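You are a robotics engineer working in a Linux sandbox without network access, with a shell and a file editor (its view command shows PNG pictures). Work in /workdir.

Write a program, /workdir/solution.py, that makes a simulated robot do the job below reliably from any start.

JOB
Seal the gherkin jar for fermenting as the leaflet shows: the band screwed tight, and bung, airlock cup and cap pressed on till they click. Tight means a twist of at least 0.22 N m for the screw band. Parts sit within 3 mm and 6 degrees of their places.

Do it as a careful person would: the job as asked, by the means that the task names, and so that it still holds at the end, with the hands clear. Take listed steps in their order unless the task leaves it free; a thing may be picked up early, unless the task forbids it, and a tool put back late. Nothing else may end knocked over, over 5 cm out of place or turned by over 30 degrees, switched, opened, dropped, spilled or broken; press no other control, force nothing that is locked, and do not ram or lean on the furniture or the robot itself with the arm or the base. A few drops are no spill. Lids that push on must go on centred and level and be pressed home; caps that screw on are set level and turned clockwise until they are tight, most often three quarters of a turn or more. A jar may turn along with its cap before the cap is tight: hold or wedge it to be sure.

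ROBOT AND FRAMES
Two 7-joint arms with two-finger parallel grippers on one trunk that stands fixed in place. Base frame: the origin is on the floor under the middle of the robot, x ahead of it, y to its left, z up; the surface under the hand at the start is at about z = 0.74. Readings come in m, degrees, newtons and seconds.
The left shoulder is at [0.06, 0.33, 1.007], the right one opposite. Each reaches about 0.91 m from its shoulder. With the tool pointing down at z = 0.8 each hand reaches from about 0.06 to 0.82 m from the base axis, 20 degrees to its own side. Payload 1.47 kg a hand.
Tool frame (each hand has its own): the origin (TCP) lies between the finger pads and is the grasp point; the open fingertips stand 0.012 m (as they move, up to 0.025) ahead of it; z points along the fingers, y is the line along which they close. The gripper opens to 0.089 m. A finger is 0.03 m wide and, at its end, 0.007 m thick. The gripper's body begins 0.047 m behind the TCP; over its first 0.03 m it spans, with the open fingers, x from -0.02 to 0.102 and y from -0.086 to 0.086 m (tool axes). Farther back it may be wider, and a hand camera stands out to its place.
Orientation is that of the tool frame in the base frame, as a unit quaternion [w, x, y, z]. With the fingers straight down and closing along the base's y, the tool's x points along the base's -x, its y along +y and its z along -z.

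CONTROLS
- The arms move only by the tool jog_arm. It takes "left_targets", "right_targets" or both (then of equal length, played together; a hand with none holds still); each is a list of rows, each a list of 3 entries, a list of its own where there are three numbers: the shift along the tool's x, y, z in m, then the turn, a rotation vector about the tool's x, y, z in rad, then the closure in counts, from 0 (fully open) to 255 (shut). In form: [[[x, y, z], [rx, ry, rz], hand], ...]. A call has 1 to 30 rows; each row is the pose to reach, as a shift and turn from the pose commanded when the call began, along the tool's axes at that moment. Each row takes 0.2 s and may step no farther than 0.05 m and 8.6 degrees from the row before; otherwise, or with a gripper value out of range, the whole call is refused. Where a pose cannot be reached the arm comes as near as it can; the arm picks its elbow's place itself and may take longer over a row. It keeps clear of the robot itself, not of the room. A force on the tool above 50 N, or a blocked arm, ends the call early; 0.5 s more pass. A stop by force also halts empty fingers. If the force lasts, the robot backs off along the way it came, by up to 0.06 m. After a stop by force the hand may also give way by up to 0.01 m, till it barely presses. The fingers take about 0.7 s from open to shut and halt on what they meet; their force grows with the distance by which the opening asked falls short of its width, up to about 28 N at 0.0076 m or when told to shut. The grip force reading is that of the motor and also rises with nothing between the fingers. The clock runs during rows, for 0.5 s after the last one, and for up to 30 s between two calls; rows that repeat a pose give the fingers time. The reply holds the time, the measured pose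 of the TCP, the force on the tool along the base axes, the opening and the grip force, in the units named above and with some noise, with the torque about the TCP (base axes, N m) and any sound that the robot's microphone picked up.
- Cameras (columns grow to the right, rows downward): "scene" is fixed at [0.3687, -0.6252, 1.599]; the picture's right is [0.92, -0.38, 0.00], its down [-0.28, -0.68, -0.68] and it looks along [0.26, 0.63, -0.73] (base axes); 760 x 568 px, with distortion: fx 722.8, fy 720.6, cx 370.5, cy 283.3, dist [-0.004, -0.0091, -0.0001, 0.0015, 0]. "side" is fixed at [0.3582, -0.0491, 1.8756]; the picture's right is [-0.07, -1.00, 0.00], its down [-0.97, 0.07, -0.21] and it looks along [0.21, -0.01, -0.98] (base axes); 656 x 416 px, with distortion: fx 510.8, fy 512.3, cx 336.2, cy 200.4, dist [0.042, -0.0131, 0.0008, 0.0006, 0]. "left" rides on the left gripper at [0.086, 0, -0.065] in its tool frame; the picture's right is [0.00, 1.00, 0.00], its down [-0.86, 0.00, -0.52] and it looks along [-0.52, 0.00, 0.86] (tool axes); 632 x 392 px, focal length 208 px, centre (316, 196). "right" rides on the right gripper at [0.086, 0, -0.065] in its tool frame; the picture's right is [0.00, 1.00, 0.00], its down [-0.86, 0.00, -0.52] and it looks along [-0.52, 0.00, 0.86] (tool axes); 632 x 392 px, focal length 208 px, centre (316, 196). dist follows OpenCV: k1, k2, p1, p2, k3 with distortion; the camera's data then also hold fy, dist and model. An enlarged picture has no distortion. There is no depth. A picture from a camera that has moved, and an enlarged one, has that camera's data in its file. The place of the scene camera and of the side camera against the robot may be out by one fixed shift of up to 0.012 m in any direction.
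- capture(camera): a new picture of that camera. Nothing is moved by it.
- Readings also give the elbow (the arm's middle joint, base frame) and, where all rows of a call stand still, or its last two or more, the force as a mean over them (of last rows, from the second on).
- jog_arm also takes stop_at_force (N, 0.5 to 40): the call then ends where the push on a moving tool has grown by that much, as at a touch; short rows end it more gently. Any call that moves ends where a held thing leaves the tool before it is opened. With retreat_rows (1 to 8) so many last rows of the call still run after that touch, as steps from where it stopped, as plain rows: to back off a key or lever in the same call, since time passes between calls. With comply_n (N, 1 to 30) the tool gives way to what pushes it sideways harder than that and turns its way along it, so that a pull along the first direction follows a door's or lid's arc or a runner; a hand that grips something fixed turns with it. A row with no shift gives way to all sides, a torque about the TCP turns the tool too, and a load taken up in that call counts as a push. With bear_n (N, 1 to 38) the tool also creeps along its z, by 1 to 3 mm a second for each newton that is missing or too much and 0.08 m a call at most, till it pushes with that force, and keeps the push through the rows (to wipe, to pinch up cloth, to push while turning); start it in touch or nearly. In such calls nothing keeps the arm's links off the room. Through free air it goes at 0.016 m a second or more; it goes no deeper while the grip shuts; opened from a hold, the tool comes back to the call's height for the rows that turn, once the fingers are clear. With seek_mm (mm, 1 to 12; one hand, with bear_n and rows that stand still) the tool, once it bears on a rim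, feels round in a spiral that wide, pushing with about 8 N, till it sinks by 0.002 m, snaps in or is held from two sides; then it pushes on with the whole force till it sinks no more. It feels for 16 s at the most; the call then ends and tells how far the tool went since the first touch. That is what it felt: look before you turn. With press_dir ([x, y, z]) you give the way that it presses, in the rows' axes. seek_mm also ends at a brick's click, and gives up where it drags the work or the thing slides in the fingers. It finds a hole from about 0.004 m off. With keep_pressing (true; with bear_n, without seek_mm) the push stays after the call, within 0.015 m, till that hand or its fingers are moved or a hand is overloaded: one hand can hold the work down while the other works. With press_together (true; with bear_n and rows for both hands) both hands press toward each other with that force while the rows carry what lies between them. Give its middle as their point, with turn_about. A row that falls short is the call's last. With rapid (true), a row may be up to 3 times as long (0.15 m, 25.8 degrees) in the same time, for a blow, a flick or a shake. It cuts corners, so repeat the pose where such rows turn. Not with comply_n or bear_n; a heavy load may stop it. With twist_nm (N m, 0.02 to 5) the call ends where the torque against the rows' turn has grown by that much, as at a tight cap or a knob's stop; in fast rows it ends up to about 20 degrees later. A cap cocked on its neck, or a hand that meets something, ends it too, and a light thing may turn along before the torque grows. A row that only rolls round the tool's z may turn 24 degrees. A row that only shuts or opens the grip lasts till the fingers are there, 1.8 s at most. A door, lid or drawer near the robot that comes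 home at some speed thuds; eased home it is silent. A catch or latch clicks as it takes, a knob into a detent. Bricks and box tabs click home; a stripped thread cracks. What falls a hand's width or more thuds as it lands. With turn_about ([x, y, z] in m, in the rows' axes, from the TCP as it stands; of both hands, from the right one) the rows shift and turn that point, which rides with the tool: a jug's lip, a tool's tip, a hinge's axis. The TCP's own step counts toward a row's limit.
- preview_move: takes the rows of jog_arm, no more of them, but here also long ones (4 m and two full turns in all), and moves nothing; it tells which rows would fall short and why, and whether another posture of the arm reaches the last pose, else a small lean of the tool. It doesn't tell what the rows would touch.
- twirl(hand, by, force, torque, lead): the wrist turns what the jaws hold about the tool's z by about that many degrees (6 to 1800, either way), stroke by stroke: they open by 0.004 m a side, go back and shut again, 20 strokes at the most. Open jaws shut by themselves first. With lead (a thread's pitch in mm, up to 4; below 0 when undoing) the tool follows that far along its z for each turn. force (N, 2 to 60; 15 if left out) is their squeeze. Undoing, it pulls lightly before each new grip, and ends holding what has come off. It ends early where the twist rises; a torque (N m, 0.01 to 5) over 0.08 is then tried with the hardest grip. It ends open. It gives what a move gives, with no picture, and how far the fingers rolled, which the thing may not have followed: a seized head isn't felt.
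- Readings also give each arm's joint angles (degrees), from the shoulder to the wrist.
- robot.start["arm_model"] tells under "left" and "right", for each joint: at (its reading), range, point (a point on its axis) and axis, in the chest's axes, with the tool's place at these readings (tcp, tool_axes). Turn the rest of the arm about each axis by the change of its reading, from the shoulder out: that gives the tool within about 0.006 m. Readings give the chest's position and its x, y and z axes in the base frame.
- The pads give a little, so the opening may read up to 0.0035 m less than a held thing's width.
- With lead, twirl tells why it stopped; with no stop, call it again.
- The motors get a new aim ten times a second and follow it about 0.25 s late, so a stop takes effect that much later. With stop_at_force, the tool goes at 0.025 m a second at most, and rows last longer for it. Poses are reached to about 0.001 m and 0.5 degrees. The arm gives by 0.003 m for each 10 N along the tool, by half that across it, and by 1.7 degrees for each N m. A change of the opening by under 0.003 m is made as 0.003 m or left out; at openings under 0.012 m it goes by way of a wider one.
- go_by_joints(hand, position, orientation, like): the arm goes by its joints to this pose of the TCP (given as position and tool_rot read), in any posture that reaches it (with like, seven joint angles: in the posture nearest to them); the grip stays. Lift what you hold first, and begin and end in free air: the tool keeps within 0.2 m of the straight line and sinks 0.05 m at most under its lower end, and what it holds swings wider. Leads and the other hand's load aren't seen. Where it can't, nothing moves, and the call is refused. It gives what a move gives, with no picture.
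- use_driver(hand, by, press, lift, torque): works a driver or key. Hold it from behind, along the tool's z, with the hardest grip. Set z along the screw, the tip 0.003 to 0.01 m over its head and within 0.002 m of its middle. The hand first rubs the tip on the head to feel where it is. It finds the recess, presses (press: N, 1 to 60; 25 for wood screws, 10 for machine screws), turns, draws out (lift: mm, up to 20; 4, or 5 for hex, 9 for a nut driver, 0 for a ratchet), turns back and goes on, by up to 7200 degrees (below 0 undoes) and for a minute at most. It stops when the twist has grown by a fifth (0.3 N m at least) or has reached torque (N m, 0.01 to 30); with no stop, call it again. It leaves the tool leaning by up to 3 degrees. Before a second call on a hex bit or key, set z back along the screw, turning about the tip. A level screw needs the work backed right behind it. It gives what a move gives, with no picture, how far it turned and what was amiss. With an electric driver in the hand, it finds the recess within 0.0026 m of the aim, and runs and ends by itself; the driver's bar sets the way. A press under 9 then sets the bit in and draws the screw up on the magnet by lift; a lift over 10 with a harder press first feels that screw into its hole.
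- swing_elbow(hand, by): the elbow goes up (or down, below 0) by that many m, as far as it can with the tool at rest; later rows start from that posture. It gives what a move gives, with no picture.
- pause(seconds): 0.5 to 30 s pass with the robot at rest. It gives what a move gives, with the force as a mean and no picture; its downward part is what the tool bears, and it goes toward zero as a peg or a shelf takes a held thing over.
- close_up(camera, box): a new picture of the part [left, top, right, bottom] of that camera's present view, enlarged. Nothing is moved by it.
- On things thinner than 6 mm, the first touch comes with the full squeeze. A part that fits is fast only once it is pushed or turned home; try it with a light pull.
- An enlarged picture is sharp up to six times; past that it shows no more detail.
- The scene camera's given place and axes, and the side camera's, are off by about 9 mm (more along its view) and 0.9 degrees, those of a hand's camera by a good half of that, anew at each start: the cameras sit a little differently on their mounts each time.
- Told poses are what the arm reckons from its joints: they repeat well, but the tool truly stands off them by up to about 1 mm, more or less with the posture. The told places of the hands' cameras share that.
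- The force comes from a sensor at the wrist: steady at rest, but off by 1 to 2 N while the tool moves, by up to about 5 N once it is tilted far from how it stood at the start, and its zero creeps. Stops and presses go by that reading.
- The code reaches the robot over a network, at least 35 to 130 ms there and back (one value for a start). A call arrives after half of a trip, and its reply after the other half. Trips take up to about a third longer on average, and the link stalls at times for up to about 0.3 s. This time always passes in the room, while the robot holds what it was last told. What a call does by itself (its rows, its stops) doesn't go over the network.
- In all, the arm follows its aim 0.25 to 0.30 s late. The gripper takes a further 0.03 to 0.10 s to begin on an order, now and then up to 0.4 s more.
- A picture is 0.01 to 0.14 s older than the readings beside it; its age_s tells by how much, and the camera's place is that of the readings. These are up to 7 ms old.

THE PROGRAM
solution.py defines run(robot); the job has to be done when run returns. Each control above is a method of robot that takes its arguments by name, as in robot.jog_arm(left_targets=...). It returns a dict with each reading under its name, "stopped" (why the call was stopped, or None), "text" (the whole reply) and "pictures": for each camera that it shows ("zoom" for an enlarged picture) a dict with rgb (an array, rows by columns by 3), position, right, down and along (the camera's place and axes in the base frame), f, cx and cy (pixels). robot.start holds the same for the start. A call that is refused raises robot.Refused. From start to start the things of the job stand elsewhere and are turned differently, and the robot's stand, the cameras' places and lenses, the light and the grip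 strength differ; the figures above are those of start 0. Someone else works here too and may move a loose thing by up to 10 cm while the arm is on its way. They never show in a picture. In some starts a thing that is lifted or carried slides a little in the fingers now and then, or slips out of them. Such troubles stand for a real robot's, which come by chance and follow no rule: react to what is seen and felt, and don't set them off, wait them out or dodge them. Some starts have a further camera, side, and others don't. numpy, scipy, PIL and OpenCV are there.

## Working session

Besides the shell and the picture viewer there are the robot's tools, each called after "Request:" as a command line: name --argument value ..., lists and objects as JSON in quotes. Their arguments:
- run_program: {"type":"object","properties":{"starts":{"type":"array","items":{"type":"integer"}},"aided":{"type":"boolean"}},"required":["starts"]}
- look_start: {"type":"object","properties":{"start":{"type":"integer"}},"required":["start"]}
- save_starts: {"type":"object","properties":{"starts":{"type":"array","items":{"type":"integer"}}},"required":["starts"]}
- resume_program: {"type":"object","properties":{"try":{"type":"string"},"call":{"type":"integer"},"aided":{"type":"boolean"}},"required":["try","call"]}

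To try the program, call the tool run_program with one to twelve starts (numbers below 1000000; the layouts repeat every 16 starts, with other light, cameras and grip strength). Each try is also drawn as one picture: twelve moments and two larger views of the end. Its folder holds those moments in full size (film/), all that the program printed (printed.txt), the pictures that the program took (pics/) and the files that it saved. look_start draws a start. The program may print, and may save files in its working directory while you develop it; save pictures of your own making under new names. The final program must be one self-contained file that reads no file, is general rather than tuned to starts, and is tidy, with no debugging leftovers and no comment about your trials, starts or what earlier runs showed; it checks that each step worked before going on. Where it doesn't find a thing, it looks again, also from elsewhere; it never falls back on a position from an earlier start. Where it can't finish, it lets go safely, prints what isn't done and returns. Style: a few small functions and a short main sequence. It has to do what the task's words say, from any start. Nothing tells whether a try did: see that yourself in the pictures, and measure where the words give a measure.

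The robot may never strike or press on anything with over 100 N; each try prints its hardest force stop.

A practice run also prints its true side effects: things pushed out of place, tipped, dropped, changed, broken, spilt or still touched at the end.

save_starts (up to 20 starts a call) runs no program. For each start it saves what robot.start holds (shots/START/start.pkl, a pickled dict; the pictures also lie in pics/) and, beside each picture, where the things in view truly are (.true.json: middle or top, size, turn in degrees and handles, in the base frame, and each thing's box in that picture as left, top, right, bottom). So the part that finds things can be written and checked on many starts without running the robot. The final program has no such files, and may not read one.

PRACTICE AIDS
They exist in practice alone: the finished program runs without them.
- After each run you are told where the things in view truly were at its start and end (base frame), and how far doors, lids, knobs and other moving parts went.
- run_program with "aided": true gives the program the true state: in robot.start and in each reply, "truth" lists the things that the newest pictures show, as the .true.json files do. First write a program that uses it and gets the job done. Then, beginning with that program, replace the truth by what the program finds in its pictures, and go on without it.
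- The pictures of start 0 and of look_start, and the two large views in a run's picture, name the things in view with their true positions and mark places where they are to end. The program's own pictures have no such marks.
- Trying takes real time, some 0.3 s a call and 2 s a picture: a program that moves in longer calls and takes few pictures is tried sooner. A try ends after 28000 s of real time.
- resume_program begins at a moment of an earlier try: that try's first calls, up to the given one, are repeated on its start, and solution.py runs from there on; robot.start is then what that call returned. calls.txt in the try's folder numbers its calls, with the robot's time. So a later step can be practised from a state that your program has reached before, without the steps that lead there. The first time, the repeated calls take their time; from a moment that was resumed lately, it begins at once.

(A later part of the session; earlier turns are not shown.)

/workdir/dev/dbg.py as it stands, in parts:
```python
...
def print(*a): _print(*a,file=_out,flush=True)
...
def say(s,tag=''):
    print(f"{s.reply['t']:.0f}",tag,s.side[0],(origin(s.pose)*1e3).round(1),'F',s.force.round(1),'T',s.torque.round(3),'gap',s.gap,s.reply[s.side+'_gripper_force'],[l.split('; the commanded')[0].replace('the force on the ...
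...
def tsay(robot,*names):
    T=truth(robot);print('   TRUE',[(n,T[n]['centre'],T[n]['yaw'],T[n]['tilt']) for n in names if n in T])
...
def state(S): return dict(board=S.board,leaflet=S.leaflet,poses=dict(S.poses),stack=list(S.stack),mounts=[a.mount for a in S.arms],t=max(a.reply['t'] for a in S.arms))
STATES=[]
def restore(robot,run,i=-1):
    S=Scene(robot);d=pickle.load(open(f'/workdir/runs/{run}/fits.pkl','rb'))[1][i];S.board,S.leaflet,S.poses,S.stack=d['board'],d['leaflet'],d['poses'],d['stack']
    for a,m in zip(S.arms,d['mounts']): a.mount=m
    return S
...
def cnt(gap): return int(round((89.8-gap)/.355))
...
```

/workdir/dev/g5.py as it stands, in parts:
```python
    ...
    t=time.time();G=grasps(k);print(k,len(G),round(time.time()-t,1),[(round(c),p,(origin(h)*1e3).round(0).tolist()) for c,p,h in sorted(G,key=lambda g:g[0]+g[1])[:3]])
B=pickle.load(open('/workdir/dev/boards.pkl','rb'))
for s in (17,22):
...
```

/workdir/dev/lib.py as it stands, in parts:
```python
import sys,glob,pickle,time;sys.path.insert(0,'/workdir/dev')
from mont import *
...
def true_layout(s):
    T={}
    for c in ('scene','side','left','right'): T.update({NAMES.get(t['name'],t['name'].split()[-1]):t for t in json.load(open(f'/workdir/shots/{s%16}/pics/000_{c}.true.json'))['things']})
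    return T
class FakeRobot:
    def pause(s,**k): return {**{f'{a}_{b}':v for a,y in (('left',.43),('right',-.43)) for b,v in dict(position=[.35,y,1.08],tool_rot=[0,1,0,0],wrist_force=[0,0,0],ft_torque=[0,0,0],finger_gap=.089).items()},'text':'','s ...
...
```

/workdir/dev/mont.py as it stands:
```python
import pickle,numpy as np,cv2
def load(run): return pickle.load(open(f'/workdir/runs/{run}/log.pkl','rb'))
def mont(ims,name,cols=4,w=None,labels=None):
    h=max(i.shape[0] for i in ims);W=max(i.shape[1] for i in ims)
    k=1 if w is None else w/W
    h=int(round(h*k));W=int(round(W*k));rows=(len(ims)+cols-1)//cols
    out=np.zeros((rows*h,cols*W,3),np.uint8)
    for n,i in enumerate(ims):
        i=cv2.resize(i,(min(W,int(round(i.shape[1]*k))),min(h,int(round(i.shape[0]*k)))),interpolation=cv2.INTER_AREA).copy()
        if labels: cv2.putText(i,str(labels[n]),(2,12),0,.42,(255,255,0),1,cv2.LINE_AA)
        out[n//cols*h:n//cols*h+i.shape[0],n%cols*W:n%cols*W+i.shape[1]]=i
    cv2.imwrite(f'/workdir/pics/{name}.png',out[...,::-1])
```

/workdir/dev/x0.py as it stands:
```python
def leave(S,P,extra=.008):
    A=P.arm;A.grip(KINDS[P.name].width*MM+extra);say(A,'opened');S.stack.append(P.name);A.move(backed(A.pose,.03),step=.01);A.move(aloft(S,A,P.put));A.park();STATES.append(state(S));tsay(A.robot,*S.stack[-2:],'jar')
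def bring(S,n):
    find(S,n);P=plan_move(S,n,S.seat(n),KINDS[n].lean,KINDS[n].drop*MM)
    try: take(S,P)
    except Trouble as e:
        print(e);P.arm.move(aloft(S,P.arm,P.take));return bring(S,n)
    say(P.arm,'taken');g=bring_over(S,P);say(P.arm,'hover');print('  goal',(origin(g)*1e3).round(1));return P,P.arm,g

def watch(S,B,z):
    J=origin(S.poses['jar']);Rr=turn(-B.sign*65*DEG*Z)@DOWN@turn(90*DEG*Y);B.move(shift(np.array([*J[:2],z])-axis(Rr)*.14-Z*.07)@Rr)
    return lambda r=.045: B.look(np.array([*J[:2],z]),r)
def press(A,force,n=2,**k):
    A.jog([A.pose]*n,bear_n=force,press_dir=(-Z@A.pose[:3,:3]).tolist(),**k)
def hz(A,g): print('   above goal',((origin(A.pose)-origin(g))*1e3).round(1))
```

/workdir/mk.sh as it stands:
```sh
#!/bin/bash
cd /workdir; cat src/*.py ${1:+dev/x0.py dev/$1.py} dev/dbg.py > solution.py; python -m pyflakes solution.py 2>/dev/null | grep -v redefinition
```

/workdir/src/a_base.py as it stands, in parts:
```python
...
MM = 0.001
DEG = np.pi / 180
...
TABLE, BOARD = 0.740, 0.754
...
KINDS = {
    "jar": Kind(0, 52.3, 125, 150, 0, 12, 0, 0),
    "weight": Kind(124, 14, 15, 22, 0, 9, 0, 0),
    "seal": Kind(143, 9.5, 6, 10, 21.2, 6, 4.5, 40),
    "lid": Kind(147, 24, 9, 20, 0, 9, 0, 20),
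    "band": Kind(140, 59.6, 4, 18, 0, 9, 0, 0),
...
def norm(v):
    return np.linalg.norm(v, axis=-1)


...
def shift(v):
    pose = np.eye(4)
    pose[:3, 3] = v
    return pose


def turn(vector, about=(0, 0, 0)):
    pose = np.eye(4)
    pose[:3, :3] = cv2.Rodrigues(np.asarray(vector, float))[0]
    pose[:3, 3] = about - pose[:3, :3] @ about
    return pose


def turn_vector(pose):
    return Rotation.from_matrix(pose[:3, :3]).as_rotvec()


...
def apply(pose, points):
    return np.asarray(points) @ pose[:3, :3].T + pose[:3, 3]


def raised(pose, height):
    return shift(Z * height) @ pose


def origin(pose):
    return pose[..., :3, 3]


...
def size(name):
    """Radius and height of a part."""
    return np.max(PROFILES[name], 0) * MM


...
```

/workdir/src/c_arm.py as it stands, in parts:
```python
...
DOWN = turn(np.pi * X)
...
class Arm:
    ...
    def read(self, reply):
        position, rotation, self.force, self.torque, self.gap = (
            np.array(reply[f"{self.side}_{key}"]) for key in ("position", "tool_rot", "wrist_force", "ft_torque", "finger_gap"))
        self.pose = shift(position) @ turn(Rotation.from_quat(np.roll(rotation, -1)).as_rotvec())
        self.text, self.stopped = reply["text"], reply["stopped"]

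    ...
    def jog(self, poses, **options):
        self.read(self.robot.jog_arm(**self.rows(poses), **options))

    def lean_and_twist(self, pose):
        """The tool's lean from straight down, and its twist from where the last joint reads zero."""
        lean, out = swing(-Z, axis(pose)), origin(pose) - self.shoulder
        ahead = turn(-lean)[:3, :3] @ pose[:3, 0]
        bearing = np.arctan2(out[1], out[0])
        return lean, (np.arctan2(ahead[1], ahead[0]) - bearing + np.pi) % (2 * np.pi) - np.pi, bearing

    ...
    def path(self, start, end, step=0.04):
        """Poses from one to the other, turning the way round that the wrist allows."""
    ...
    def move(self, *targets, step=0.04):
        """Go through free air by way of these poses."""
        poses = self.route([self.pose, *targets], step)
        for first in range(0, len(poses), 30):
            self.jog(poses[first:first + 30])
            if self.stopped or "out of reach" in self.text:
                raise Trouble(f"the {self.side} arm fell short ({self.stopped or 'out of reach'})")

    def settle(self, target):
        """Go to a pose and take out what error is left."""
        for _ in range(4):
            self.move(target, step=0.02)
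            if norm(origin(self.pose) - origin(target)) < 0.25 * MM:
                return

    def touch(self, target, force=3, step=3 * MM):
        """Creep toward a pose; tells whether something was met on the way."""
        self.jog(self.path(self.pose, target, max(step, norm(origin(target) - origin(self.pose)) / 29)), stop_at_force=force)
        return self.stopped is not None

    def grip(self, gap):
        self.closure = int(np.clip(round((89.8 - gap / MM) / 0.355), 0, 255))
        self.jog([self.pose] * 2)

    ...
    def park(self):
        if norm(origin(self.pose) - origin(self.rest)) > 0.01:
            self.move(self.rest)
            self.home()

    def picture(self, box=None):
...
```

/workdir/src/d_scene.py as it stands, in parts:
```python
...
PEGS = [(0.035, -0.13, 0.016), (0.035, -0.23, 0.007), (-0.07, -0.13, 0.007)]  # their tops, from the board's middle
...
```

```bash
cd /workdir && cat runs/021*/out.txt
```

```text
348 seek l [627.2  51.4 922.8] F [-0.2  0.7  0.7] T [-0.07  0.04  0.01] gap 0.0597 22.8 ['the left tool went since the first touch: [-0.0005, 0.0002, -0.0053]', 'stopped in row 2 (left hand): it sank and bears again, or is held from two sides']
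]
right_elbow: [-0.063, -0.332, 1.278]
left joints allow a turn about the tool's z of: [190.0, -190.0]
the left tool went since the first touch: [-0.0005, 0.0002, -0.0053]
chest position: [-0.0, -0.0001, 1.0071]
chest axes: [[1.0, 0.0, 0.0], [0.0, 1.0, 0.0], [0.0, 0.0, 1.0]]
stopped in row 2 (left hand): it sank and bears again, or is held from two sides; the commanded pose is now the measured one
   TRUE [('band', [0.627, 0.052, 0.909], -97.0, 0), ('jar', [0.627, 0.052, 0.829], 93.0, 0), ('lid', [0.627, 0.052, 0.912], -131.0, 1)]
349 open l [627.2  51.4 922.8] F [0.2 0.5 0.1] T [-0.06  0.04  0.01] gap 0.0696 0.1 []
355 grip l [627.   51.5 923.1] F [0.1 0.4 0. ] T [-0.05  0.03  0.04] gap 0.0585 27.6 []
361 turn l [627.8  51.3 920.1] F [-3.2  2.3 14.1] T [0.13 0.38 0.04] gap 0.0585 27.7 []
-119.66765232024319
   TRUE [('band', [0.628, 0.052, 0.906], 23.0, 0), ('jar', [0.628, 0.052, 0.829], 92.0, 0), ('lid', [0.628, 0.051, 0.912], -132.0, 1)]
363 open l [627.9  51.4 920.1] F [0.1 0.6 0.1] T [-0.06  0.03  0.01] gap 0.0699 0.1 []
371 grip l [627.7  51.5 909.2] F [0.2 0.5 0.2] T [-0.05  0.04  0.01] gap 0.0591 28.0 []
378 turn l [627.8  50.8 905.8] F [-5.3  4.1 15. ] T [0.05 0.09 0.06] gap 0.0591 27.5 []
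-119.87960961818538
   TRUE [('band', [0.628, 0.052, 0.904], 142.0, 0), ('jar', [0.628, 0.052, 0.829], 92.0, 0), ('lid', [0.629, 0.051, 0.912], -132.0, 0)]
380 open l [627.7  50.8 905.8] F [0.  0.5 0.2] T [-0.06  0.01  0.01] gap 0.0693 0.1 []
388 grip l [627.8  51.5 908.1] F [ 3.2 -0.5  0.3] T [-0.06  0.05  0.  ] gap 0.0591 28.0 []
391 turn l [629.1  51.3 906.5] F [1.  0.9 0.2] T [-0.06  0.05 -0.07] gap 0.0591 27.9 ['stopped in row 10 (left hand): the torque grew by the amount asked']
53.49772405673009
   TRUE [('band', [0.629, 0.052, 0.903], 77.0, 0), ('jar', [0.629, 0.052, 0.829], 89.0, 0), ('lid', [0.628, 0.052, 0.911], -135.0, 0)]
393 pause l [629.1  51.2 906.5] F [0.6 1.6 0.2] T [-0.08  0.04 -0.04] gap 0.0591 27.0 []
394 open l [629.1  51.2 906.6] F [0.2 0.6 0.3] T [-0.07  0.04 -0.01] gap 0.0693 0.1 []
397 grip l [629.   51.1 919.1] F [0.5 0.3 0.2] T [ 0.14 -0.03  0.  ] gap 0.0591 27.6 []
399 pressed l [633.   51.1 898.7] F [ 0.5  2.9 16.7] T [ 0.09  0.14 -0.12] gap 0.0588 25.8 []
401 tight 0.33 l [633.9  50.5 897.3] F [-1.1  1.6  1.7] T [-0.06  0.03 -0.09] gap 0.0588 26.5 ['stopped in row 7 (left hand): the torque grew by the amount asked']
27.685690077047653
   TRUE [('band', [0.63, 0.051, 0.903], 75.0, 0), ('jar', [0.63, 0.051, 0.829], 87.0, 0), ('lid', [0.63, 0.051, 0.911], -136.0, 0)]
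403 open l [635.   50.1 897.1] F [0.3 0.5 0.1] T [-0.05  0.06  0.01] gap 0.0687 0.0 []
406 grip l [634.3  50.6 918.9] F [0.4 0.6 0.2] T [-0.04  0.06  0.  ] gap 0.0597 27.8 []
408 pressed l [638.3  50.4 899. ] F [-1.7  4.1 18.2] T [ 0.06  0.22 -0.12] gap 0.0591 26.4 []
410 tight 0.33 l [639.6  49.3 897.5] F [-2.6  1.8  1.3] T [-0.05  0.01 -0.04] gap 0.0588 26.1 ['stopped in row 7 (left hand): the torque grew by the amount asked']
26.528425561261475
   TRUE [('band', [0.632, 0.05, 0.903], 73.0, 0), ('jar', [0.632, 0.05, 0.829], 85.0, 0), ('lid', [0.631, 0.05, 0.911], -139.0, 0)]
412 open l [639.6  49.2 897.4] F [0.3 0.6 0.1] T [-0.06  0.07  0.  ] gap 0.0693 0.0 []
416 grip l [639.9  49.8 917.5] F [0.9 0.2 0.2] T [-0.07  0.02  0.  ] gap 0.0597 27.3 []
419 pressed l [643.8  49.7 898.1] F [-2.1  4.1 17.7] T [ 0.02  0.3  -0.05] gap 0.0591 26.7 []
421 tight 0.45 l [645.2  48.6 897.3] F [-2.9  1.6  0.9] T [ 0.03  0.05 -0.02] gap 0.0591 26.5 ['stopped in row 7 (left hand): the torque grew by the amount asked']
26.254050738146365
   TRUE [('band', [0.633, 0.049, 0.903], 69.0, 0), ('jar', [0.633, 0.049, 0.829], 81.0, 0), ('lid', [0.633, 0.049, 0.911], -142.0, 0)]
422 open l [645.5  48.8 896.4] F [0.3 0.4 0.1] T [-0.04  0.05  0.  ] gap 0.0693 0.1 []
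425 grip l [645.5  49.4 919.8] F [0.4 1.  2.7] T [-0.07  0.09  0.  ] gap 0.0597 27.3 []
428 pressed l [651.   49.7 898.6] F [ 4.6  2.7 17.4] T [ 0.    0.36 -0.06] gap 0.0579 23.1 []
436 tight 0.6 l [649.4  45.8 897.5] F [-1.6  1.3  2.4] T [ 0.05  0.13 -0.03] gap 0.0576 22.5 ['stopped in row 30 (left hand): the torque grew by the amount asked']
-19.17967121180227
   TRUE [('band', [0.636, 0.059, 0.903], 22.0, 0), ('jar', [0.636, 0.059, 0.829], 34.0, 0), ('lid', [0.636, 0.06, 0.911], 171.0, 0)]
```

```bash
cd /workdir && cat > /tmp/t.py <<'E'
import sys;sys.path.insert(0,'/workdir/dev')
from lib import *
B=pickle.load(open('/workdir/dev/boards.pkl','rb'))
ims=[]
for s in range(16):
    T=true_layout(s);j=np.array(T['jar']['centre']);print(s,j,T['jar']['tilt'],[round(norm(j[:2]-[.06,y]),3) for y in(.33,-.33)],{n:T[n]['tilt'] for n in KINDS if n in T and T[n]['tilt']>2 and n!='jar'})
    im=np.full((480,750,3),255,np.uint8);uv=lambda p:(int(375-p[1]*700),int(720-p[0]*700))
    b,l=B.get(s) or B.get(s+16)
    for P,(a,c) in((b,(.13,.3)),(l,(.1485,.21))): cv2.polylines(im,[np.array([uv(p) for p in apply(P,[[a,c,0],[-a,c,0],[-a,-c,0],[a,-c,0]])])],True,(120,120,120),2)
    for p in apply(b,PEGS): cv2.circle(im,uv(p),7,(0,0,0),-1)
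    for n in KINDS:
        if n in T: cv2.circle(im,uv(T[n]['centre']),int((size(n)[0] if n!='cup' else .04)*700),(255,0,0),2);cv2.putText(im,n[:4]+(str(T[n]['tilt']) if T[n]['tilt']>2 else ''),uv(T[n]['centre']),0,.8,(0,0,200),2)
    for y in(.33,-.33):
        cv2.circle(im,uv((.06,y)),int(.64*700),(0,180,0),1);cv2.circle(im,uv((.06,y)),int(.85*700),(200,120,0),1)
    ims.append(im)
mont(ims,'m',4,400,[str(s) for s in range(16)])
E
python /tmp/t.py
```

```text
0 [0.656 0.032 0.829] 0 [np.float64(0.666), np.float64(0.697)] {'cup': 90, 'cap': 28}
1 [ 0.653 -0.105  0.829] 0 [np.float64(0.735), np.float64(0.634)] {'cup': 90}
2 [0.69  0.148 0.829] 0 [np.float64(0.656), np.float64(0.791)] {'seal': 28, 'cup': 90, 'cap': 37}
3 [0.766 0.051 0.824] 16 [np.float64(0.759), np.float64(0.802)] {'cup': 90}
4 [0.639 0.049 0.829] 0 [np.float64(0.644), np.float64(0.692)] {'seal': 23, 'cup': 90}
5 [ 0.632 -0.08   0.829] 0 [np.float64(0.704), np.float64(0.624)] {'cup': 90}Traceback (most recent call last):
  File "/tmp/t.py", line 8, in <module>
    b,l=B.get(s) or B.get(s+16)
    ^^^
TypeError: cannot unpack non-iterable NoneType object
```

View /workdir/pics/m.png

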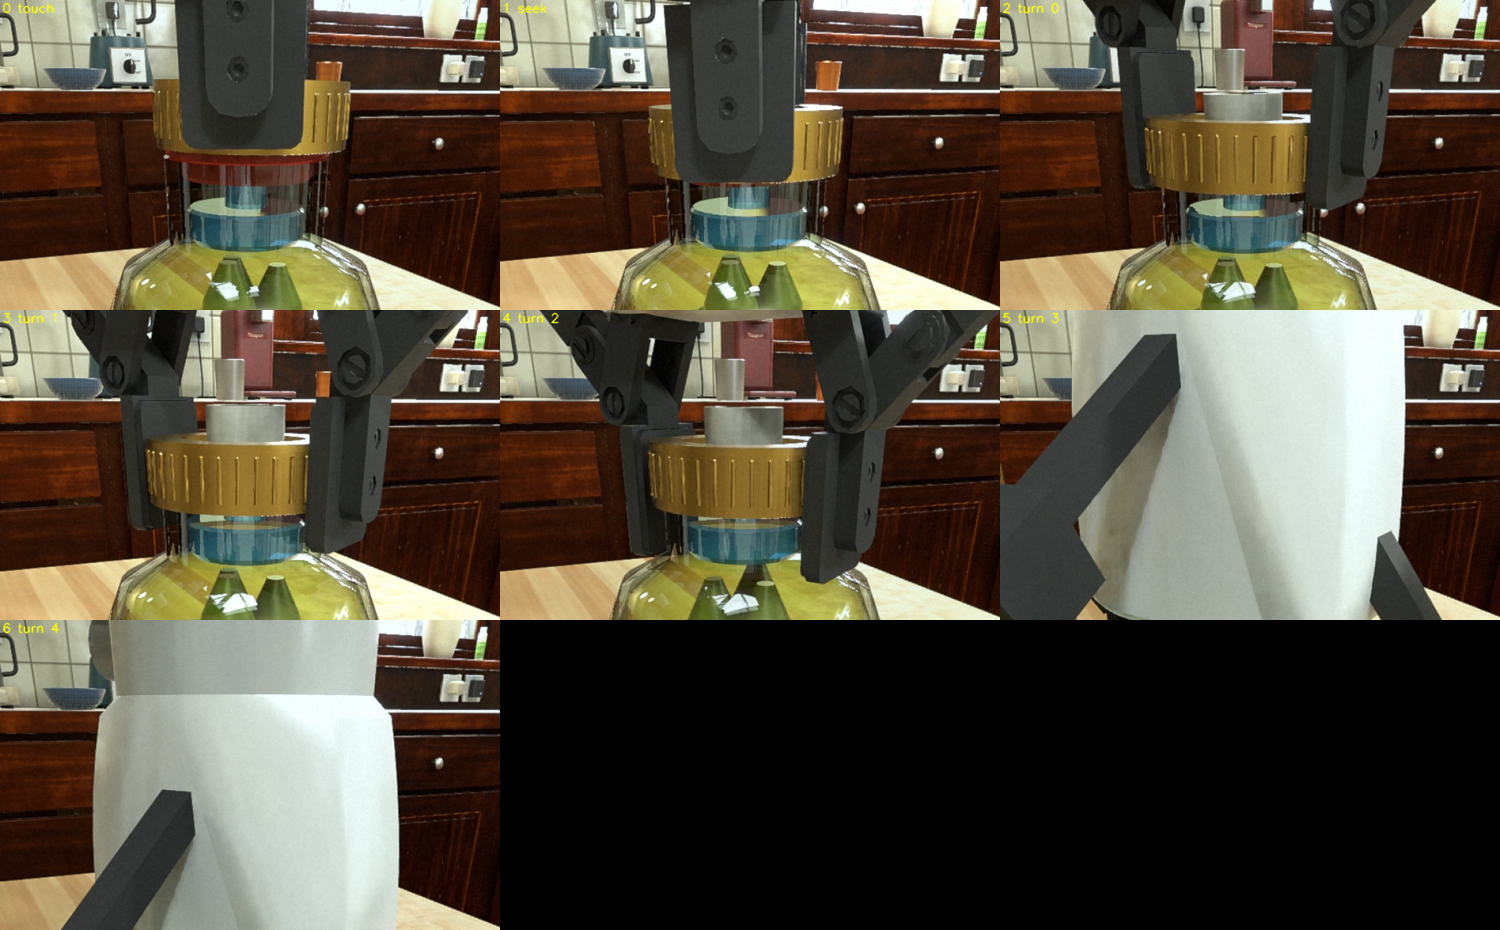

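```bash
cd /workdir && cat dev/g5.py; python - <<'E'
s=open('/tmp/t.py').read()
s=s.replace("B.get(s) or B.get(s+16)","B.get(s) or B.get(s+16) or (np.eye(4),np.eye(4))").replace("round(norm(j[:2]-[.06,y]),3)","round(float(norm(j[:2]-[.06,y])),3)")
open('/workdir/dev/map.py','w').write(s)
E
python dev/map.py
```

```text
from lib import *
for k in KINDS:
    t=time.time();G=grasps(k);print(k,len(G),round(time.time()-t,1),[(round(c),p,(origin(h)*1e3).round(0).tolist()) for c,p,h in sorted(G,key=lambda g:g[0]+g[1])[:3]])
B=pickle.load(open('/workdir/dev/boards.pkl','rb'))
for s in (17,22):
    T=true_layout(s);S=Scene(FakeRobot());S.board,S.leaflet=B[s];S.use=lambda a:None
    for k in KINDS: S.poses[k]=shift(T[k]['centre'])@turn(2.7*Z)@turn(T[k]['tilt']*DEG*Y)@shift(-Z*size(k)[1]/2)
    for k in list(KINDS)[1:]:
        t=time.time();p=plan_move(S,k,S.seat(k),KINDS[k].lean,KINDS[k].drop*MM);S.stack.append(k)
        print(s,k,p and f"{p.arm.side} pitch {180-angle(axis(p.hold),Z)/DEG:.0f} hold {(origin(p.hold)*1e3).round(1)} lean/twist {[(round(norm(l)/DEG),round(w/DEG)) for l,w,_ in map(p.arm.lean_and_twist,(p.take,p.put))]}",round(time.time()-t,1))
0 [0.656 0.032 0.829] 0 [0.666, 0.697] {'cup': 90, 'cap': 28}
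1 [ 0.653 -0.105  0.829] 0 [0.735, 0.634] {'cup': 90}
2 [0.69  0.148 0.829] 0 [0.656, 0.791] {'seal': 28, 'cup': 90, 'cap': 37}
3 [0.766 0.051 0.824] 16 [0.759, 0.802] {'cup': 90}
4 [0.639 0.049 0.829] 0 [0.644, 0.692] {'seal': 23, 'cup': 90}
5 [ 0.632 -0.08   0.829] 0 [0.704, 0.624] {'cup': 90}
6 [0.67  0.037 0.829] 0 [0.677, 0.712] {'cup': 90}
7 [0.645 0.056 0.829] 0 [0.646, 0.701] {'band': 17, 'cup': 90, 'cap': 33}
8 [0.759 0.273 0.829] 0 [0.701, 0.923] {'weight': 47, 'seal': 33, 'band': 23, 'cup': 90}
9 [ 0.682 -0.017  0.829] 0 [0.712, 0.696] {'weight': 33, 'lid': 31, 'band': 25, 'bung': 180, 'cup': 90}
10 [ 0.689 -0.211  0.829] 0 [0.83, 0.64] {'seal': 28, 'band': 21, 'cup': 93}
11 [0.643 0.025 0.829] 0 [0.658, 0.683] {'band': 27, 'cup': 90, 'bell': 90}
12 [ 0.693 -0.132  0.829] 0 [0.784, 0.663] {'cup': 90, 'bell': 90}
13 [0.625 0.053 0.829] 0 [0.629, 0.683] {'cup': 90}
14 [ 0.661 -0.003  0.829] 0 [0.687, 0.684] {'cup': 90}
15 [0.704 0.047 0.829] 0 [0.703, 0.746] {'cup': 90}
```

View /workdir/pics/m.png

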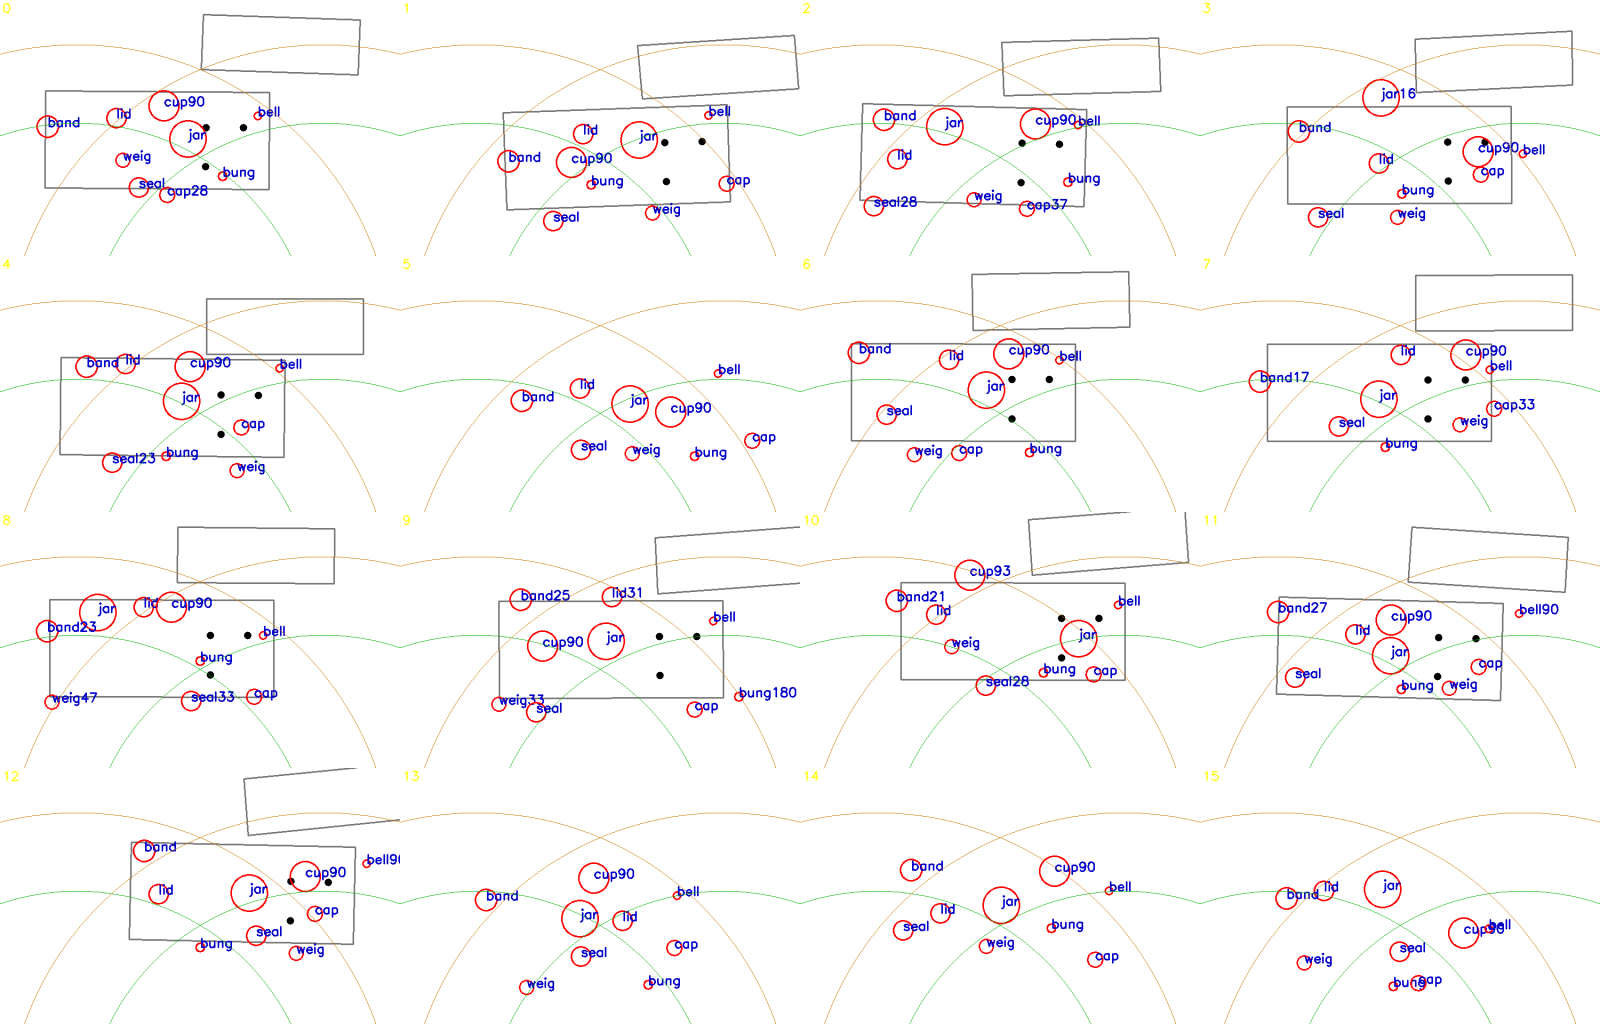

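```bash
cd /workdir && cat > dev/x3.py <<'E'
def run(robot):
    S=restore(robot,'019_start13',-1);B,A=S.arms;A.closure=cnt(50.6)
    press(A,10,seek_mm=3);say(A,'seek');H=A.pose.copy();A.grip(.07)
    J=np.array([*origin(H)[:2],BOARD]);o=J-B.shoulder;bb=np.arctan2(o[1],o[0])
    def at(tw,z): return shift([*origin(A.pose)[:2],z])@turn((tw*DEG+bb)*Z)@DOWN
    A.move(at(50,H[2,3]))
    F=shift(J+Z*.129)@turn(bb*Z)@DOWN@turn(90*DEG*Y)@shift(-Z*.003);B.grip(.09)
    B.move(raised(F@shift(-Z*.1),.1),raised(F@shift(-Z*.1),.002));say(B,'before');B.touch(raised(F,.002));say(B,'in');B.touch(raised(F,-.008),3);say(B,'down');B.grip(.075);say(B,'held');tsay(robot,'jar')
    TAG[0]='held';A.picture();B.picture();robot.close_up(camera='scene',box=[250,150,550,375])
    for k in range(8):
        A.grip(.05);say(A,'g')
        A.jog([A.pose@turn(a*100/30*DEG*Z) for a in range(1,31)],bear_n=5,twist_nm=.3);say(A,'turn');print(A.lean_and_twist(A.pose)[1]/DEG);tsay(robot,'band','jar');st=A.stopped;B.read(A.reply);say(B,' B')
        if k==0: print(A.text)
        if k==1: press(A,1,5);say(A,'eased')
        if k==2: A.read(robot.pause(seconds=1));say(A,'paused')
        A.grip(.07)
        if st: break
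        z=H[2,3]-.001*k;A.move(at(50,z));print('   z off',round((A.pose[2,3]-z)*1e3,1));A.settle(at(50,z))
    B.grip(.09);B.move(raised(F,.003),raised(F@shift(-Z*.1),.003));A.move(raised(A.pose,.08));B.park();A.park();S.stack.append('band');STATES.append(state(S))
E
./mk.sh x3
```

```text
(no output)
```

Request:
resume_program --try "runs/019_start13" --call 251 --aided true

```text
start 13: the program ran to its end; ended at 480 s after 78 calls; force stops 0; side effects: none; picture: runs/022_start13/film.png
truly, at the start (base frame, m): gherkin jar middle [0.625, 0.053, 0.829], turned 93.0 degrees; pickle weight middle [0.441, 0.197, 0.751], turned -146.0 degrees; rubber jar seal middle [0.524, 0.051, 0.759], turned -147.0 degrees; holed jar lid middle [0.619, -0.061, 0.764], turned -149.0 degrees; airlock bell middle [0.686, -0.207, 0.777], turned -30.0 degrees; screw band middle [0.675, 0.305, 0.763], turned -68.0 degrees; rubber bung middle [0.448, -0.129, 0.75], turned 64.0 degrees; airlock cup middle [0.734, 0.016, 0.771], turned 153.0 degrees; airlock cap middle [0.546, -0.199, 0.761], turned -54.0 degrees
truly, at the end (base frame, m): gherkin jar middle [0.627, 0.052, 0.829], turned 92.0 degrees; pickle weight middle [0.627, 0.052, 0.889], turned -157.0 degrees; holed jar lid middle [0.628, 0.051, 0.911], turned -133.0 degrees; airlock bell middle [0.686, -0.207, 0.777], turned -30.0 degrees; screw band middle [0.627, 0.052, 0.903], turned 77.0 degrees; rubber bung middle [0.448, -0.129, 0.75], turned 64.0 degrees; airlock cup middle [0.734, 0.019, 0.771], turned 96.0 degrees; airlock cap middle [0.546, -0.199, 0.761], turned -54.0 degrees
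```

```bash
cd /workdir && cat runs/022*/out.txt; ls runs/022*/pics | grep zoom; tail -1 runs/022*/calls.txt
```

```text
348 seek l [627.2  51.4 922.8] F [-0.2  0.7  0.7] T [-0.07  0.04  0.01] gap 0.0597 22.8 ['the left tool went since the first touch: [-0.0005, 0.0002, -0.0053]', 'stopped in row 2 (left hand): it sank and bears again, or is held from two sides']
358 before r [540.9  -5.6 884. ] F [-2.2  1.4 -0.9] T [ 0.07 -0.06 -0.24] gap 0.0885 0.1 []
365 in r [624.9  49.5 885.2] F [-2.1  1.3 -0.9] T [ 0.07 -0.08 -0.21] gap 0.0885 0.1 []
366 down r [624.9  50.  879.1] F [-1.2  1.3 -0.5] T [ 0.06 -0.04 -0.17] gap 0.0888 1.2 ['stopped in row 4 (right hand): touch']
367 grip r [624.6  49.8 879. ] F [-1.6  3.  -0.7] T [ 0.05 -0.07 -0.11] gap 0.0888 26.6 []
367 held r [624.6  49.8 879. ] F [-1.6  3.  -0.7] T [ 0.05 -0.07 -0.11] gap 0.0888 26.6 []
   TRUE [('jar', [0.627, 0.052, 0.829], 93.0, 0)]
369 grip l [627.2  51.3 922.5] F [-1.   0.6  0.5] T [-0.05  0.09  0.01] gap 0.0597 25.1 []
369 g l [627.2  51.3 922.5] F [-1.   0.6  0.5] T [-0.05  0.09  0.01] gap 0.0597 25.1 []
376 turn l [627.5  51.2 921.4] F [-1.7  1.5  4.1] T [-0.01  0.13  0.05] gap 0.0597 25.3 []
10.179221630205742
   TRUE [('band', [0.627, 0.052, 0.908], 162.0, 0), ('jar', [0.627, 0.052, 0.829], 93.0, 0)]
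376  B r [624.9  49.5 879. ] F [-1.5  0.4 -0.9] T [ 0.02 -0.07 -0.02] gap 0.0888 26.6 []
t: 376.1
left_position: [0.6275, 0.0512, 0.9214]
left_tool_rot: [-0.003, 0.99, -0.139, 0.0]
left_wrist_force: [-1.7, 1.5, 4.1]
left_ft_torque: [-0.01, 0.13, 0.05]
left_finger_gap: 0.0597
left_gripper_force: 25.3
left_joint angles: [18.6, 34.9, 10.9, 76.4, -7.0, 69.3, 14.1]
left_elbow: [0.2559, 0.2539, 1.218]
right_position: [0.6249, 0.0495, 0.879]
right_tool_rot: [-0.206, 0.676, 0.206, 0.676]
right_wrist_force: [-1.5, 0.4, -0.9]
right_ft_torque: [0.02, -0.07, -0.02]
right_finger_gap: 0.0888
right_gripper_force: 26.6
right_joint angles: [167.5, -87.5, -115.5, 111.0, -17.8, -67.9, -63.1]
right_elbow: [0.3571, -0.3472, 0.9968]
left joints allow a turn about the tool's z of: [210.0, -170.0]
chest position: [-0.0001, -0.0001, 1.0071]
chest axes: [[1.0, 0.0, 0.0001], [0.0, 1.0, 0.0], [-0.0001, 0.0, 1.0]]
   z off -3.3
385 grip l [627.2  52.  922.7] F [0.5 0.4 0.3] T [-0.14  0.12  0.  ] gap 0.0585 22.8 []
385 g l [627.2  52.  922.7] F [0.5 0.4 0.3] T [-0.14  0.12  0.  ] gap 0.0585 22.8 []
392 turn l [627.8  51.1 921.4] F [ 0.6 -0.2  5. ] T [0.06 0.12 0.03] gap 0.0585 22.7 []
10.418156625214685
   TRUE [('band', [0.627, 0.052, 0.907], 63.0, 0), ('jar', [0.627, 0.052, 0.829], 92.0, 0)]
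392  B r [624.7  49.6 879.1] F [-1.2  1.8 -0.9] T [ 0.08 -0.06 -0.01] gap 0.0888 25.9 []
394 eased l [627.7  51.2 921.4] F [ 2.9 -1.4  1. ] T [-0.01 -0.03  0.02] gap 0.0585 23.3 []
   z off -0.5
403 grip l [627.5  51.6 922. ] F [-2.5  1.4  1.3] T [-0.05  0.11  0.  ] gap 0.0597 24.4 []
403 g l [627.5  51.6 922. ] F [-2.5  1.4  1.3] T [-0.05  0.11  0.  ] gap 0.0597 24.4 []
410 turn l [628.5  50.9 920.7] F [-1.7  0.4  4.1] T [0.01 0.15 0.03] gap 0.0597 24.5 []
10.163689950180697
   TRUE [('band', [0.628, 0.052, 0.906], -37.0, 0), ('jar', [0.628, 0.052, 0.829], 92.0, 0)]
410  B r [625.2  49.5 879.2] F [-0.3  1.3 -0.8] T [ 0.1  -0.15  0.02] gap 0.0888 25.5 []
412 paused l [628.5  50.9 920.7] F [-1.4  0.3  3.7] T [-0.01  0.14  0.03] gap 0.0597 24.4 []
   z off -3.7
423 grip l [627.7  53.7 921.1] F [0.4 0.7 0.3] T [-0.08  0.07  0.  ] gap 0.0588 23.5 []
423 g l [627.7  53.7 921.1] F [0.4 0.7 0.3] T [-0.08  0.07  0.  ] gap 0.0588 23.5 []
430 turn l [629.7  50.9 920.3] F [ 5.7 -4.6  5.1] T [-0.25  0.09  0.04] gap 0.0588 23.1 []
10.00243215911927
   TRUE [('band', [0.627, 0.052, 0.905], -137.0, 0), ('jar', [0.627, 0.052, 0.829], 93.0, 0)]
430  B r [624.5  49.8 879.5] F [-3.5  2.9  0.2] T [-0.04 -0.14 -0.17] gap 0.0888 25.5 []
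   z off -5.2
440 grip l [627.4  53.2 919.4] F [0.2 1.  0.4] T [-0.09  0.08  0.01] gap 0.0597 23.7 []
440 g l [627.4  53.2 919.4] F [0.2 1.  0.4] T [-0.09  0.08  0.01] gap 0.0597 23.7 []
447 turn l [629.5  50.4 918.5] F [ 3.3 -2.5  4.4] T [0.05 0.05 0.05] gap 0.0597 23.6 []
9.9374650289778
   TRUE [('band', [0.627, 0.052, 0.903], 123.0, 0), ('jar', [0.627, 0.052, 0.829], 92.0, 0)]
447  B r [624.7  49.5 879.6] F [-3.2  1.5  0.1] T [-0.05 -0.12 -0.34] gap 0.0885 25.3 []
   z off -5.5
457 grip l [627.6  52.9 918.1] F [0.9 0.2 0.2] T [-0.06  0.13  0.02] gap 0.0591 24.7 []
457 g l [627.6  52.9 918.1] F [0.9 0.2 0.2] T [-0.06  0.13  0.02] gap 0.0591 24.7 []
461 turn l [628.5  52.1 917.7] F [-0.3  0.9  0.8] T [-0.06  0.07 -0.27] gap 0.0588 23.4 ['stopped in row 15 (left hand): the torque grew by the amount asked']
65.56658377593702
   TRUE [('band', [0.627, 0.052, 0.903], 77.0, 0), ('jar', [0.627, 0.052, 0.829], 92.0, 0)]
461  B r [624.6  49.4 879.6] F [-1.8  0.7 -0.1] T [ 0.02 -0.05 -0.05] gap 0.0885 25.4 ['stopped in row 15 (left hand): the torque grew by the amount asked']
307_zoom.json
307_zoom.png
329 480.1 s go_by_joints
```

```bash
cd /workdir && cat > dev/x3.py <<'E'
def run(robot):
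    S=restore(robot,'019_start13',-1);B,A=S.arms;A.closure=cnt(50.6)
    press(A,10,seek_mm=3);say(A,'seek');H=A.pose.copy();A.grip(.07)
    J=np.array([*origin(H)[:2],BOARD]);o=J-B.shoulder;bb=np.arctan2(o[1],o[0])
    A.settle(shift(origin(H))@turn((50*DEG+bb)*Z)@DOWN)
    F=shift(J+Z*.126)@turn(bb*Z)@DOWN@turn(90*DEG*Y)@shift(-Z*.003);B.grip(.09)
    B.move(raised(F@shift(-Z*.1),.1),raised(F@shift(-Z*.1),.008));B.touch(raised(F,.008));B.touch(F,6);say(B,'down');B.grip(.075)
    for k in range(8):
        A.grip(.05)
        A.jog([A.pose@turn(a*10*DEG*Z)@shift(Z*(min(a,4)*MM if k==0 else 0)) for a in range(1,11)],twist_nm=.15);say(A,'turn');tsay(robot,'band','jar');st=A.stopped
        A.grip(.07)
        A.jog(A.path(A.pose,shift(origin(A.pose))@turn((50*DEG+bb)*Z)@DOWN))
        if st: break
    say(A,'zero');A.grip(0)
    for k in range(10):
        A.jog([A.pose@turn(2*DEG*Z)]);say(A,'step');tsay(robot,'band','jar')
    A.grip(.07)
    B.grip(.09);B.move(raised(F,.008),raised(F@shift(-Z*.1),.008));A.move(raised(A.pose,.08));B.park();A.park();S.stack.append('band');STATES.append(state(S))
    P,A,g=bring(S,'bung');A.touch(raised(g,-.002),3,MM);say(A,'down');hz(A,g);tsay(robot,'bung','lid');press(A,12,seek_mm=3);say(A,'seek');hz(A,g);tsay(robot,'bung','lid')
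    A.grip(.033);A.move(raised(A.pose,.03));A.grip(.008);top=shift([*origin(A.pose)[:2],BOARD+.177+.025])@turn(turn_vector(A.pose));A.touch(top);say(A,'top');hz(A,top)
    press(A,38,10);say(A,'pressed');hz(A,top);tsay(robot,'bung','lid');press(A,1,5);say(A,'eased');A.move(raised(A.pose,.05));A.park();S.stack.append('bung');STATES.append(state(S))
E
./mk.sh x3
```

```text
(no output)
```

Request:
resume_program --try "runs/019_start13" --call 251 --aided true

```text
start 13: the program ran to its end; ended at 533 s after 139 calls; force stops 0; side effects: none; picture: runs/023_start13/film.png
truly, at the start (base frame, m): gherkin jar middle [0.625, 0.053, 0.829], turned 93.0 degrees; pickle weight middle [0.441, 0.197, 0.751], turned -146.0 degrees; rubber jar seal middle [0.524, 0.051, 0.759], turned -147.0 degrees; holed jar lid middle [0.619, -0.061, 0.764], turned -149.0 degrees; airlock bell middle [0.686, -0.207, 0.777], turned -30.0 degrees; screw band middle [0.675, 0.305, 0.763], turned -68.0 degrees; rubber bung middle [0.448, -0.129, 0.75], turned 64.0 degrees; airlock cup middle [0.734, 0.016, 0.771], turned 153.0 degrees; airlock cap middle [0.546, -0.199, 0.761], turned -54.0 degrees
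truly, at the end (base frame, m): gherkin jar middle [0.628, 0.052, 0.829], turned 92.0 degrees; pickle weight middle [0.627, 0.052, 0.889], turned -158.0 degrees; rubber jar seal middle [0.628, 0.052, 0.902], turned -150.0 degrees; holed jar lid middle [0.628, 0.051, 0.911], turned -133.0 degrees; airlock bell middle [0.686, -0.207, 0.777], turned -30.0 degrees; screw band middle [0.628, 0.052, 0.903], turned 74.0 degrees; rubber bung middle [0.628, 0.051, 0.921], turned 75.0 degrees; airlock cup middle [0.734, 0.019, 0.771], turned 96.0 degrees; airlock cap middle [0.546, -0.199, 0.761], turned -54.0 degrees
```

```bash
cd /workdir && cat runs/023*/out.txt | grep -v ' grip l'; tail -1 runs/023*/calls.txt
```

```text
348 seek l [627.2  51.4 922.8] F [-0.2  0.7  0.7] T [-0.07  0.04  0.01] gap 0.0597 22.8 ['the left tool went since the first touch: [-0.0005, 0.0002, -0.0053]', 'stopped in row 2 (left hand): it sank and bears again, or is held from two sides']
368 down r [624.1  49.8 879.8] F [-1.9  1.1 -0.7] T [ 0.07 -0.07 -0.15] gap 0.0885 0.1 []
370 grip r [623.9  49.7 879.7] F [-2.1  0.8 -0.8] T [ 0.12 -0.1   0.01] gap 0.0885 27.6 []
374 turn l [627.2  51.3 921.9] F [-1.4  1.7  4.6] T [-0.21  0.17  0.  ] gap 0.0597 24.8 []
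   TRUE [('band', [0.627, 0.052, 0.908], 162.0, 0), ('jar', [0.627, 0.052, 0.829], 92.0, 0)]
383 turn l [627.4  51.6 917.6] F [3.2 0.  0.3] T [-0.08  0.04  0.03] gap 0.0585 22.6 []
   TRUE [('band', [0.627, 0.052, 0.907], 62.0, 0), ('jar', [0.627, 0.052, 0.829], 93.0, 0)]
393 turn l [626.8  51.7 917.6] F [ 0.4  0.3 -1.5] T [-0.08 -0.03 -0.03] gap 0.0597 24.8 []
   TRUE [('band', [0.627, 0.052, 0.906], -38.0, 0), ('jar', [0.627, 0.052, 0.829], 93.0, 0)]
402 turn l [627.7  51.6 917.5] F [ 2.9 -1.2  0.1] T [-0.04  0.08  0.05] gap 0.0588 22.9 []
   TRUE [('band', [0.627, 0.052, 0.905], -138.0, 0), ('jar', [0.627, 0.052, 0.829], 93.0, 0)]
411 turn l [627.3  51.7 917.9] F [ 3.6 -1.3  0.2] T [-0.04  0.06  0.08] gap 0.0597 23.6 []
   TRUE [('band', [0.627, 0.052, 0.903], 122.0, 0), ('jar', [0.627, 0.052, 0.829], 92.0, 0)]
420 turn l [626.8  51.2 918.3] F [-0.6  0.6  0.6] T [-0.05  0.1  -0.26] gap 0.0588 23.4 ['stopped in row 6 (left hand): the torque grew by the amount asked']
   TRUE [('band', [0.627, 0.052, 0.903], 76.0, 0), ('jar', [0.627, 0.052, 0.829], 93.0, 0)]
423 zero l [627.7  51.8 918.2] F [0.3 0.6 0.1] T [-0.07  0.05  0.  ] gap 0.0693 0.1 []
426 step l [627.1  51.6 918.4] F [ 0.9 -0.4  0. ] T [-0.08  0.03  0.59] gap 0.0588 27.4 []
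   TRUE [('band', [0.627, 0.052, 0.903], 75.0, 0), ('jar', [0.627, 0.052, 0.829], 92.0, 0)]
427 step l [627.3  51.8 918.4] F [0.8 0.3 0.2] T [-0.08  0.06  0.87] gap 0.0591 27.5 []
   TRUE [('band', [0.628, 0.052, 0.903], 74.0, 0), ('jar', [0.628, 0.052, 0.829], 91.0, 0)]
428 step l [627.4  52.2 918.3] F [0.6 0.4 0.1] T [-0.05  0.07  0.75] gap 0.0591 27.8 []
   TRUE [('band', [0.628, 0.052, 0.903], 74.0, 0), ('jar', [0.628, 0.052, 0.829], 91.0, 0)]
429 step l [627.7  52.5 918. ] F [0.7 0.4 0.1] T [-0.05  0.08  0.73] gap 0.0597 28.0 []
   TRUE [('band', [0.628, 0.052, 0.903], 74.0, 0), ('jar', [0.628, 0.052, 0.829], 91.0, 0)]
430 step l [627.3  51.6 918.1] F [ 0.3 -0.4  0.3] T [-0.07  0.11  0.63] gap 0.0597 27.6 []
   TRUE [('band', [0.628, 0.052, 0.903], 74.0, 0), ('jar', [0.628, 0.052, 0.829], 91.0, 0)]
432 step l [627.8  52.5 918.2] F [0.  3.6 0.6] T [-0.06  0.07  0.49] gap 0.0597 27.8 []
   TRUE [('band', [0.627, 0.052, 0.903], 74.0, 0), ('jar', [0.627, 0.052, 0.829], 92.0, 0)]
433 step l [627.2  51.4 918.1] F [0.  2.1 0.5] T [-0.04  0.11  0.49] gap 0.0597 28.4 []
   TRUE [('band', [0.627, 0.052, 0.903], 74.0, 0), ('jar', [0.627, 0.052, 0.829], 92.0, 0)]
435 step l [627.1  51.1 918.1] F [ 1.  -2.2  0.3] T [-0.07  0.06  0.37] gap 0.0591 28.0 []
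   TRUE [('band', [0.628, 0.052, 0.903], 74.0, 0), ('jar', [0.628, 0.052, 0.829], 92.0, 0)]
436 step l [627.9  52.  918.3] F [ 1.1 -0.5  0.2] T [-0.07  0.1   0.3 ] gap 0.0591 28.0 []
   TRUE [('band', [0.628, 0.052, 0.903], 74.0, 0), ('jar', [0.628, 0.052, 0.829], 92.0, 0)]
438 step l [628.2  52.4 918.4] F [0.9 0.6 0.3] T [-0.05  0.1   0.45] gap 0.0588 27.6 []
   TRUE [('band', [0.628, 0.052, 0.903], 74.0, 0), ('jar', [0.628, 0.052, 0.829], 92.0, 0)]
  #0 find bung [ 449.4 -128.9  749.7] d [-0.  -0.1 -1. ] tilt 0.9 da 0.1 sh 0.90 0.2s
PLAN bung [0.627 0.052 0.913] left pitch 0 hold [ 0.  -0.  37.1] lean/twist [(1, 10), (0, -4)] 1.1s
  #2 sight bung [ 449.5 -130.2  751.8] d [ 0.1 -1.2  2.1] tilt 0.5 da 0.6 sh 0.95 0.2s
  #4 check_hold bung [-6.1 -0.  33. ] d [-6.1  0.   5.9] tilt 178.8 da 1.2 sh 0.63 0.1s
491 taken l [ 448.  -130.  1021.4] F [ 0.1  0.3 -0.3] T [-0.02  0.02  0.01] gap 0.0189 8.5 []
  #5 sight lid [628.8  50.7 905.9] d [ 2.  -0.9 -7.4] tilt 0.0 da 0.0 sh 0.47 0.2s
  #7 check_hold bung [-5.1 -0.  32.2] d [ 1.   0.  -0.8] tilt 179.7 da 0.9 sh 0.69 0.1s
502 hover l [633.6  48.3 962.7] F [0.1 0.4 0.1] T [-0.02  0.03  0.01] gap 0.0219 19.5 []
  goal [633.   48.2 948.1]
504 down l [632.5  48.3 960.7] F [0.5 0.3 0.7] T [-0.02  0.05  0.  ] gap 0.0219 19.1 ['stopped in row 6 (left hand): touch']
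   above goal [-0.5  0.1 12.6]
   TRUE [('bung', [0.631, 0.05, 0.931], 75.0, 0), ('lid', [0.628, 0.052, 0.911], -133.0, 0)]
515 seek l [628.9  51.1 955.5] F [0.4 0.6 0.7] T [-0.06  0.03  0.  ] gap 0.0219 21.8 ['the left tool went since the first touch: [-0.0035, 0.0028, -0.0052]', 'stopped in row 2 (left hand): it sank and bears again, or is held from two sides']
   above goal [-4.1  2.9  7.4]
   TRUE [('bung', [0.628, 0.052, 0.926], 75.0, 4), ('lid', [0.628, 0.052, 0.911], -133.0, 0)]
522 top l [629.7  50.6 962. ] F [0.1 0.4 0.7] T [-0.03  0.04  0.01] gap 0.0093 0.1 ['stopped in row 10 (left hand): touch']
   above goal [ 0.5 -0.3  6. ]
525 pressed l [630.8  49.6 956.3] F [-9.9  5.9 37.9] T [0.27 0.52 0.02] gap 0.0096 0.9 ['heard: snap']
   above goal [ 1.6 -1.3  0.3]
   TRUE [('bung', [0.629, 0.051, 0.921], 75.0, 0), ('lid', [0.629, 0.051, 0.911], -133.0, 0)]
527 eased l [629.9  50.6 956.3] F [ 1.1 -0.8  2.6] T [-0.05  0.03  0.  ] gap 0.0093 0.0 []
390 532.9 s go_by_joints
```

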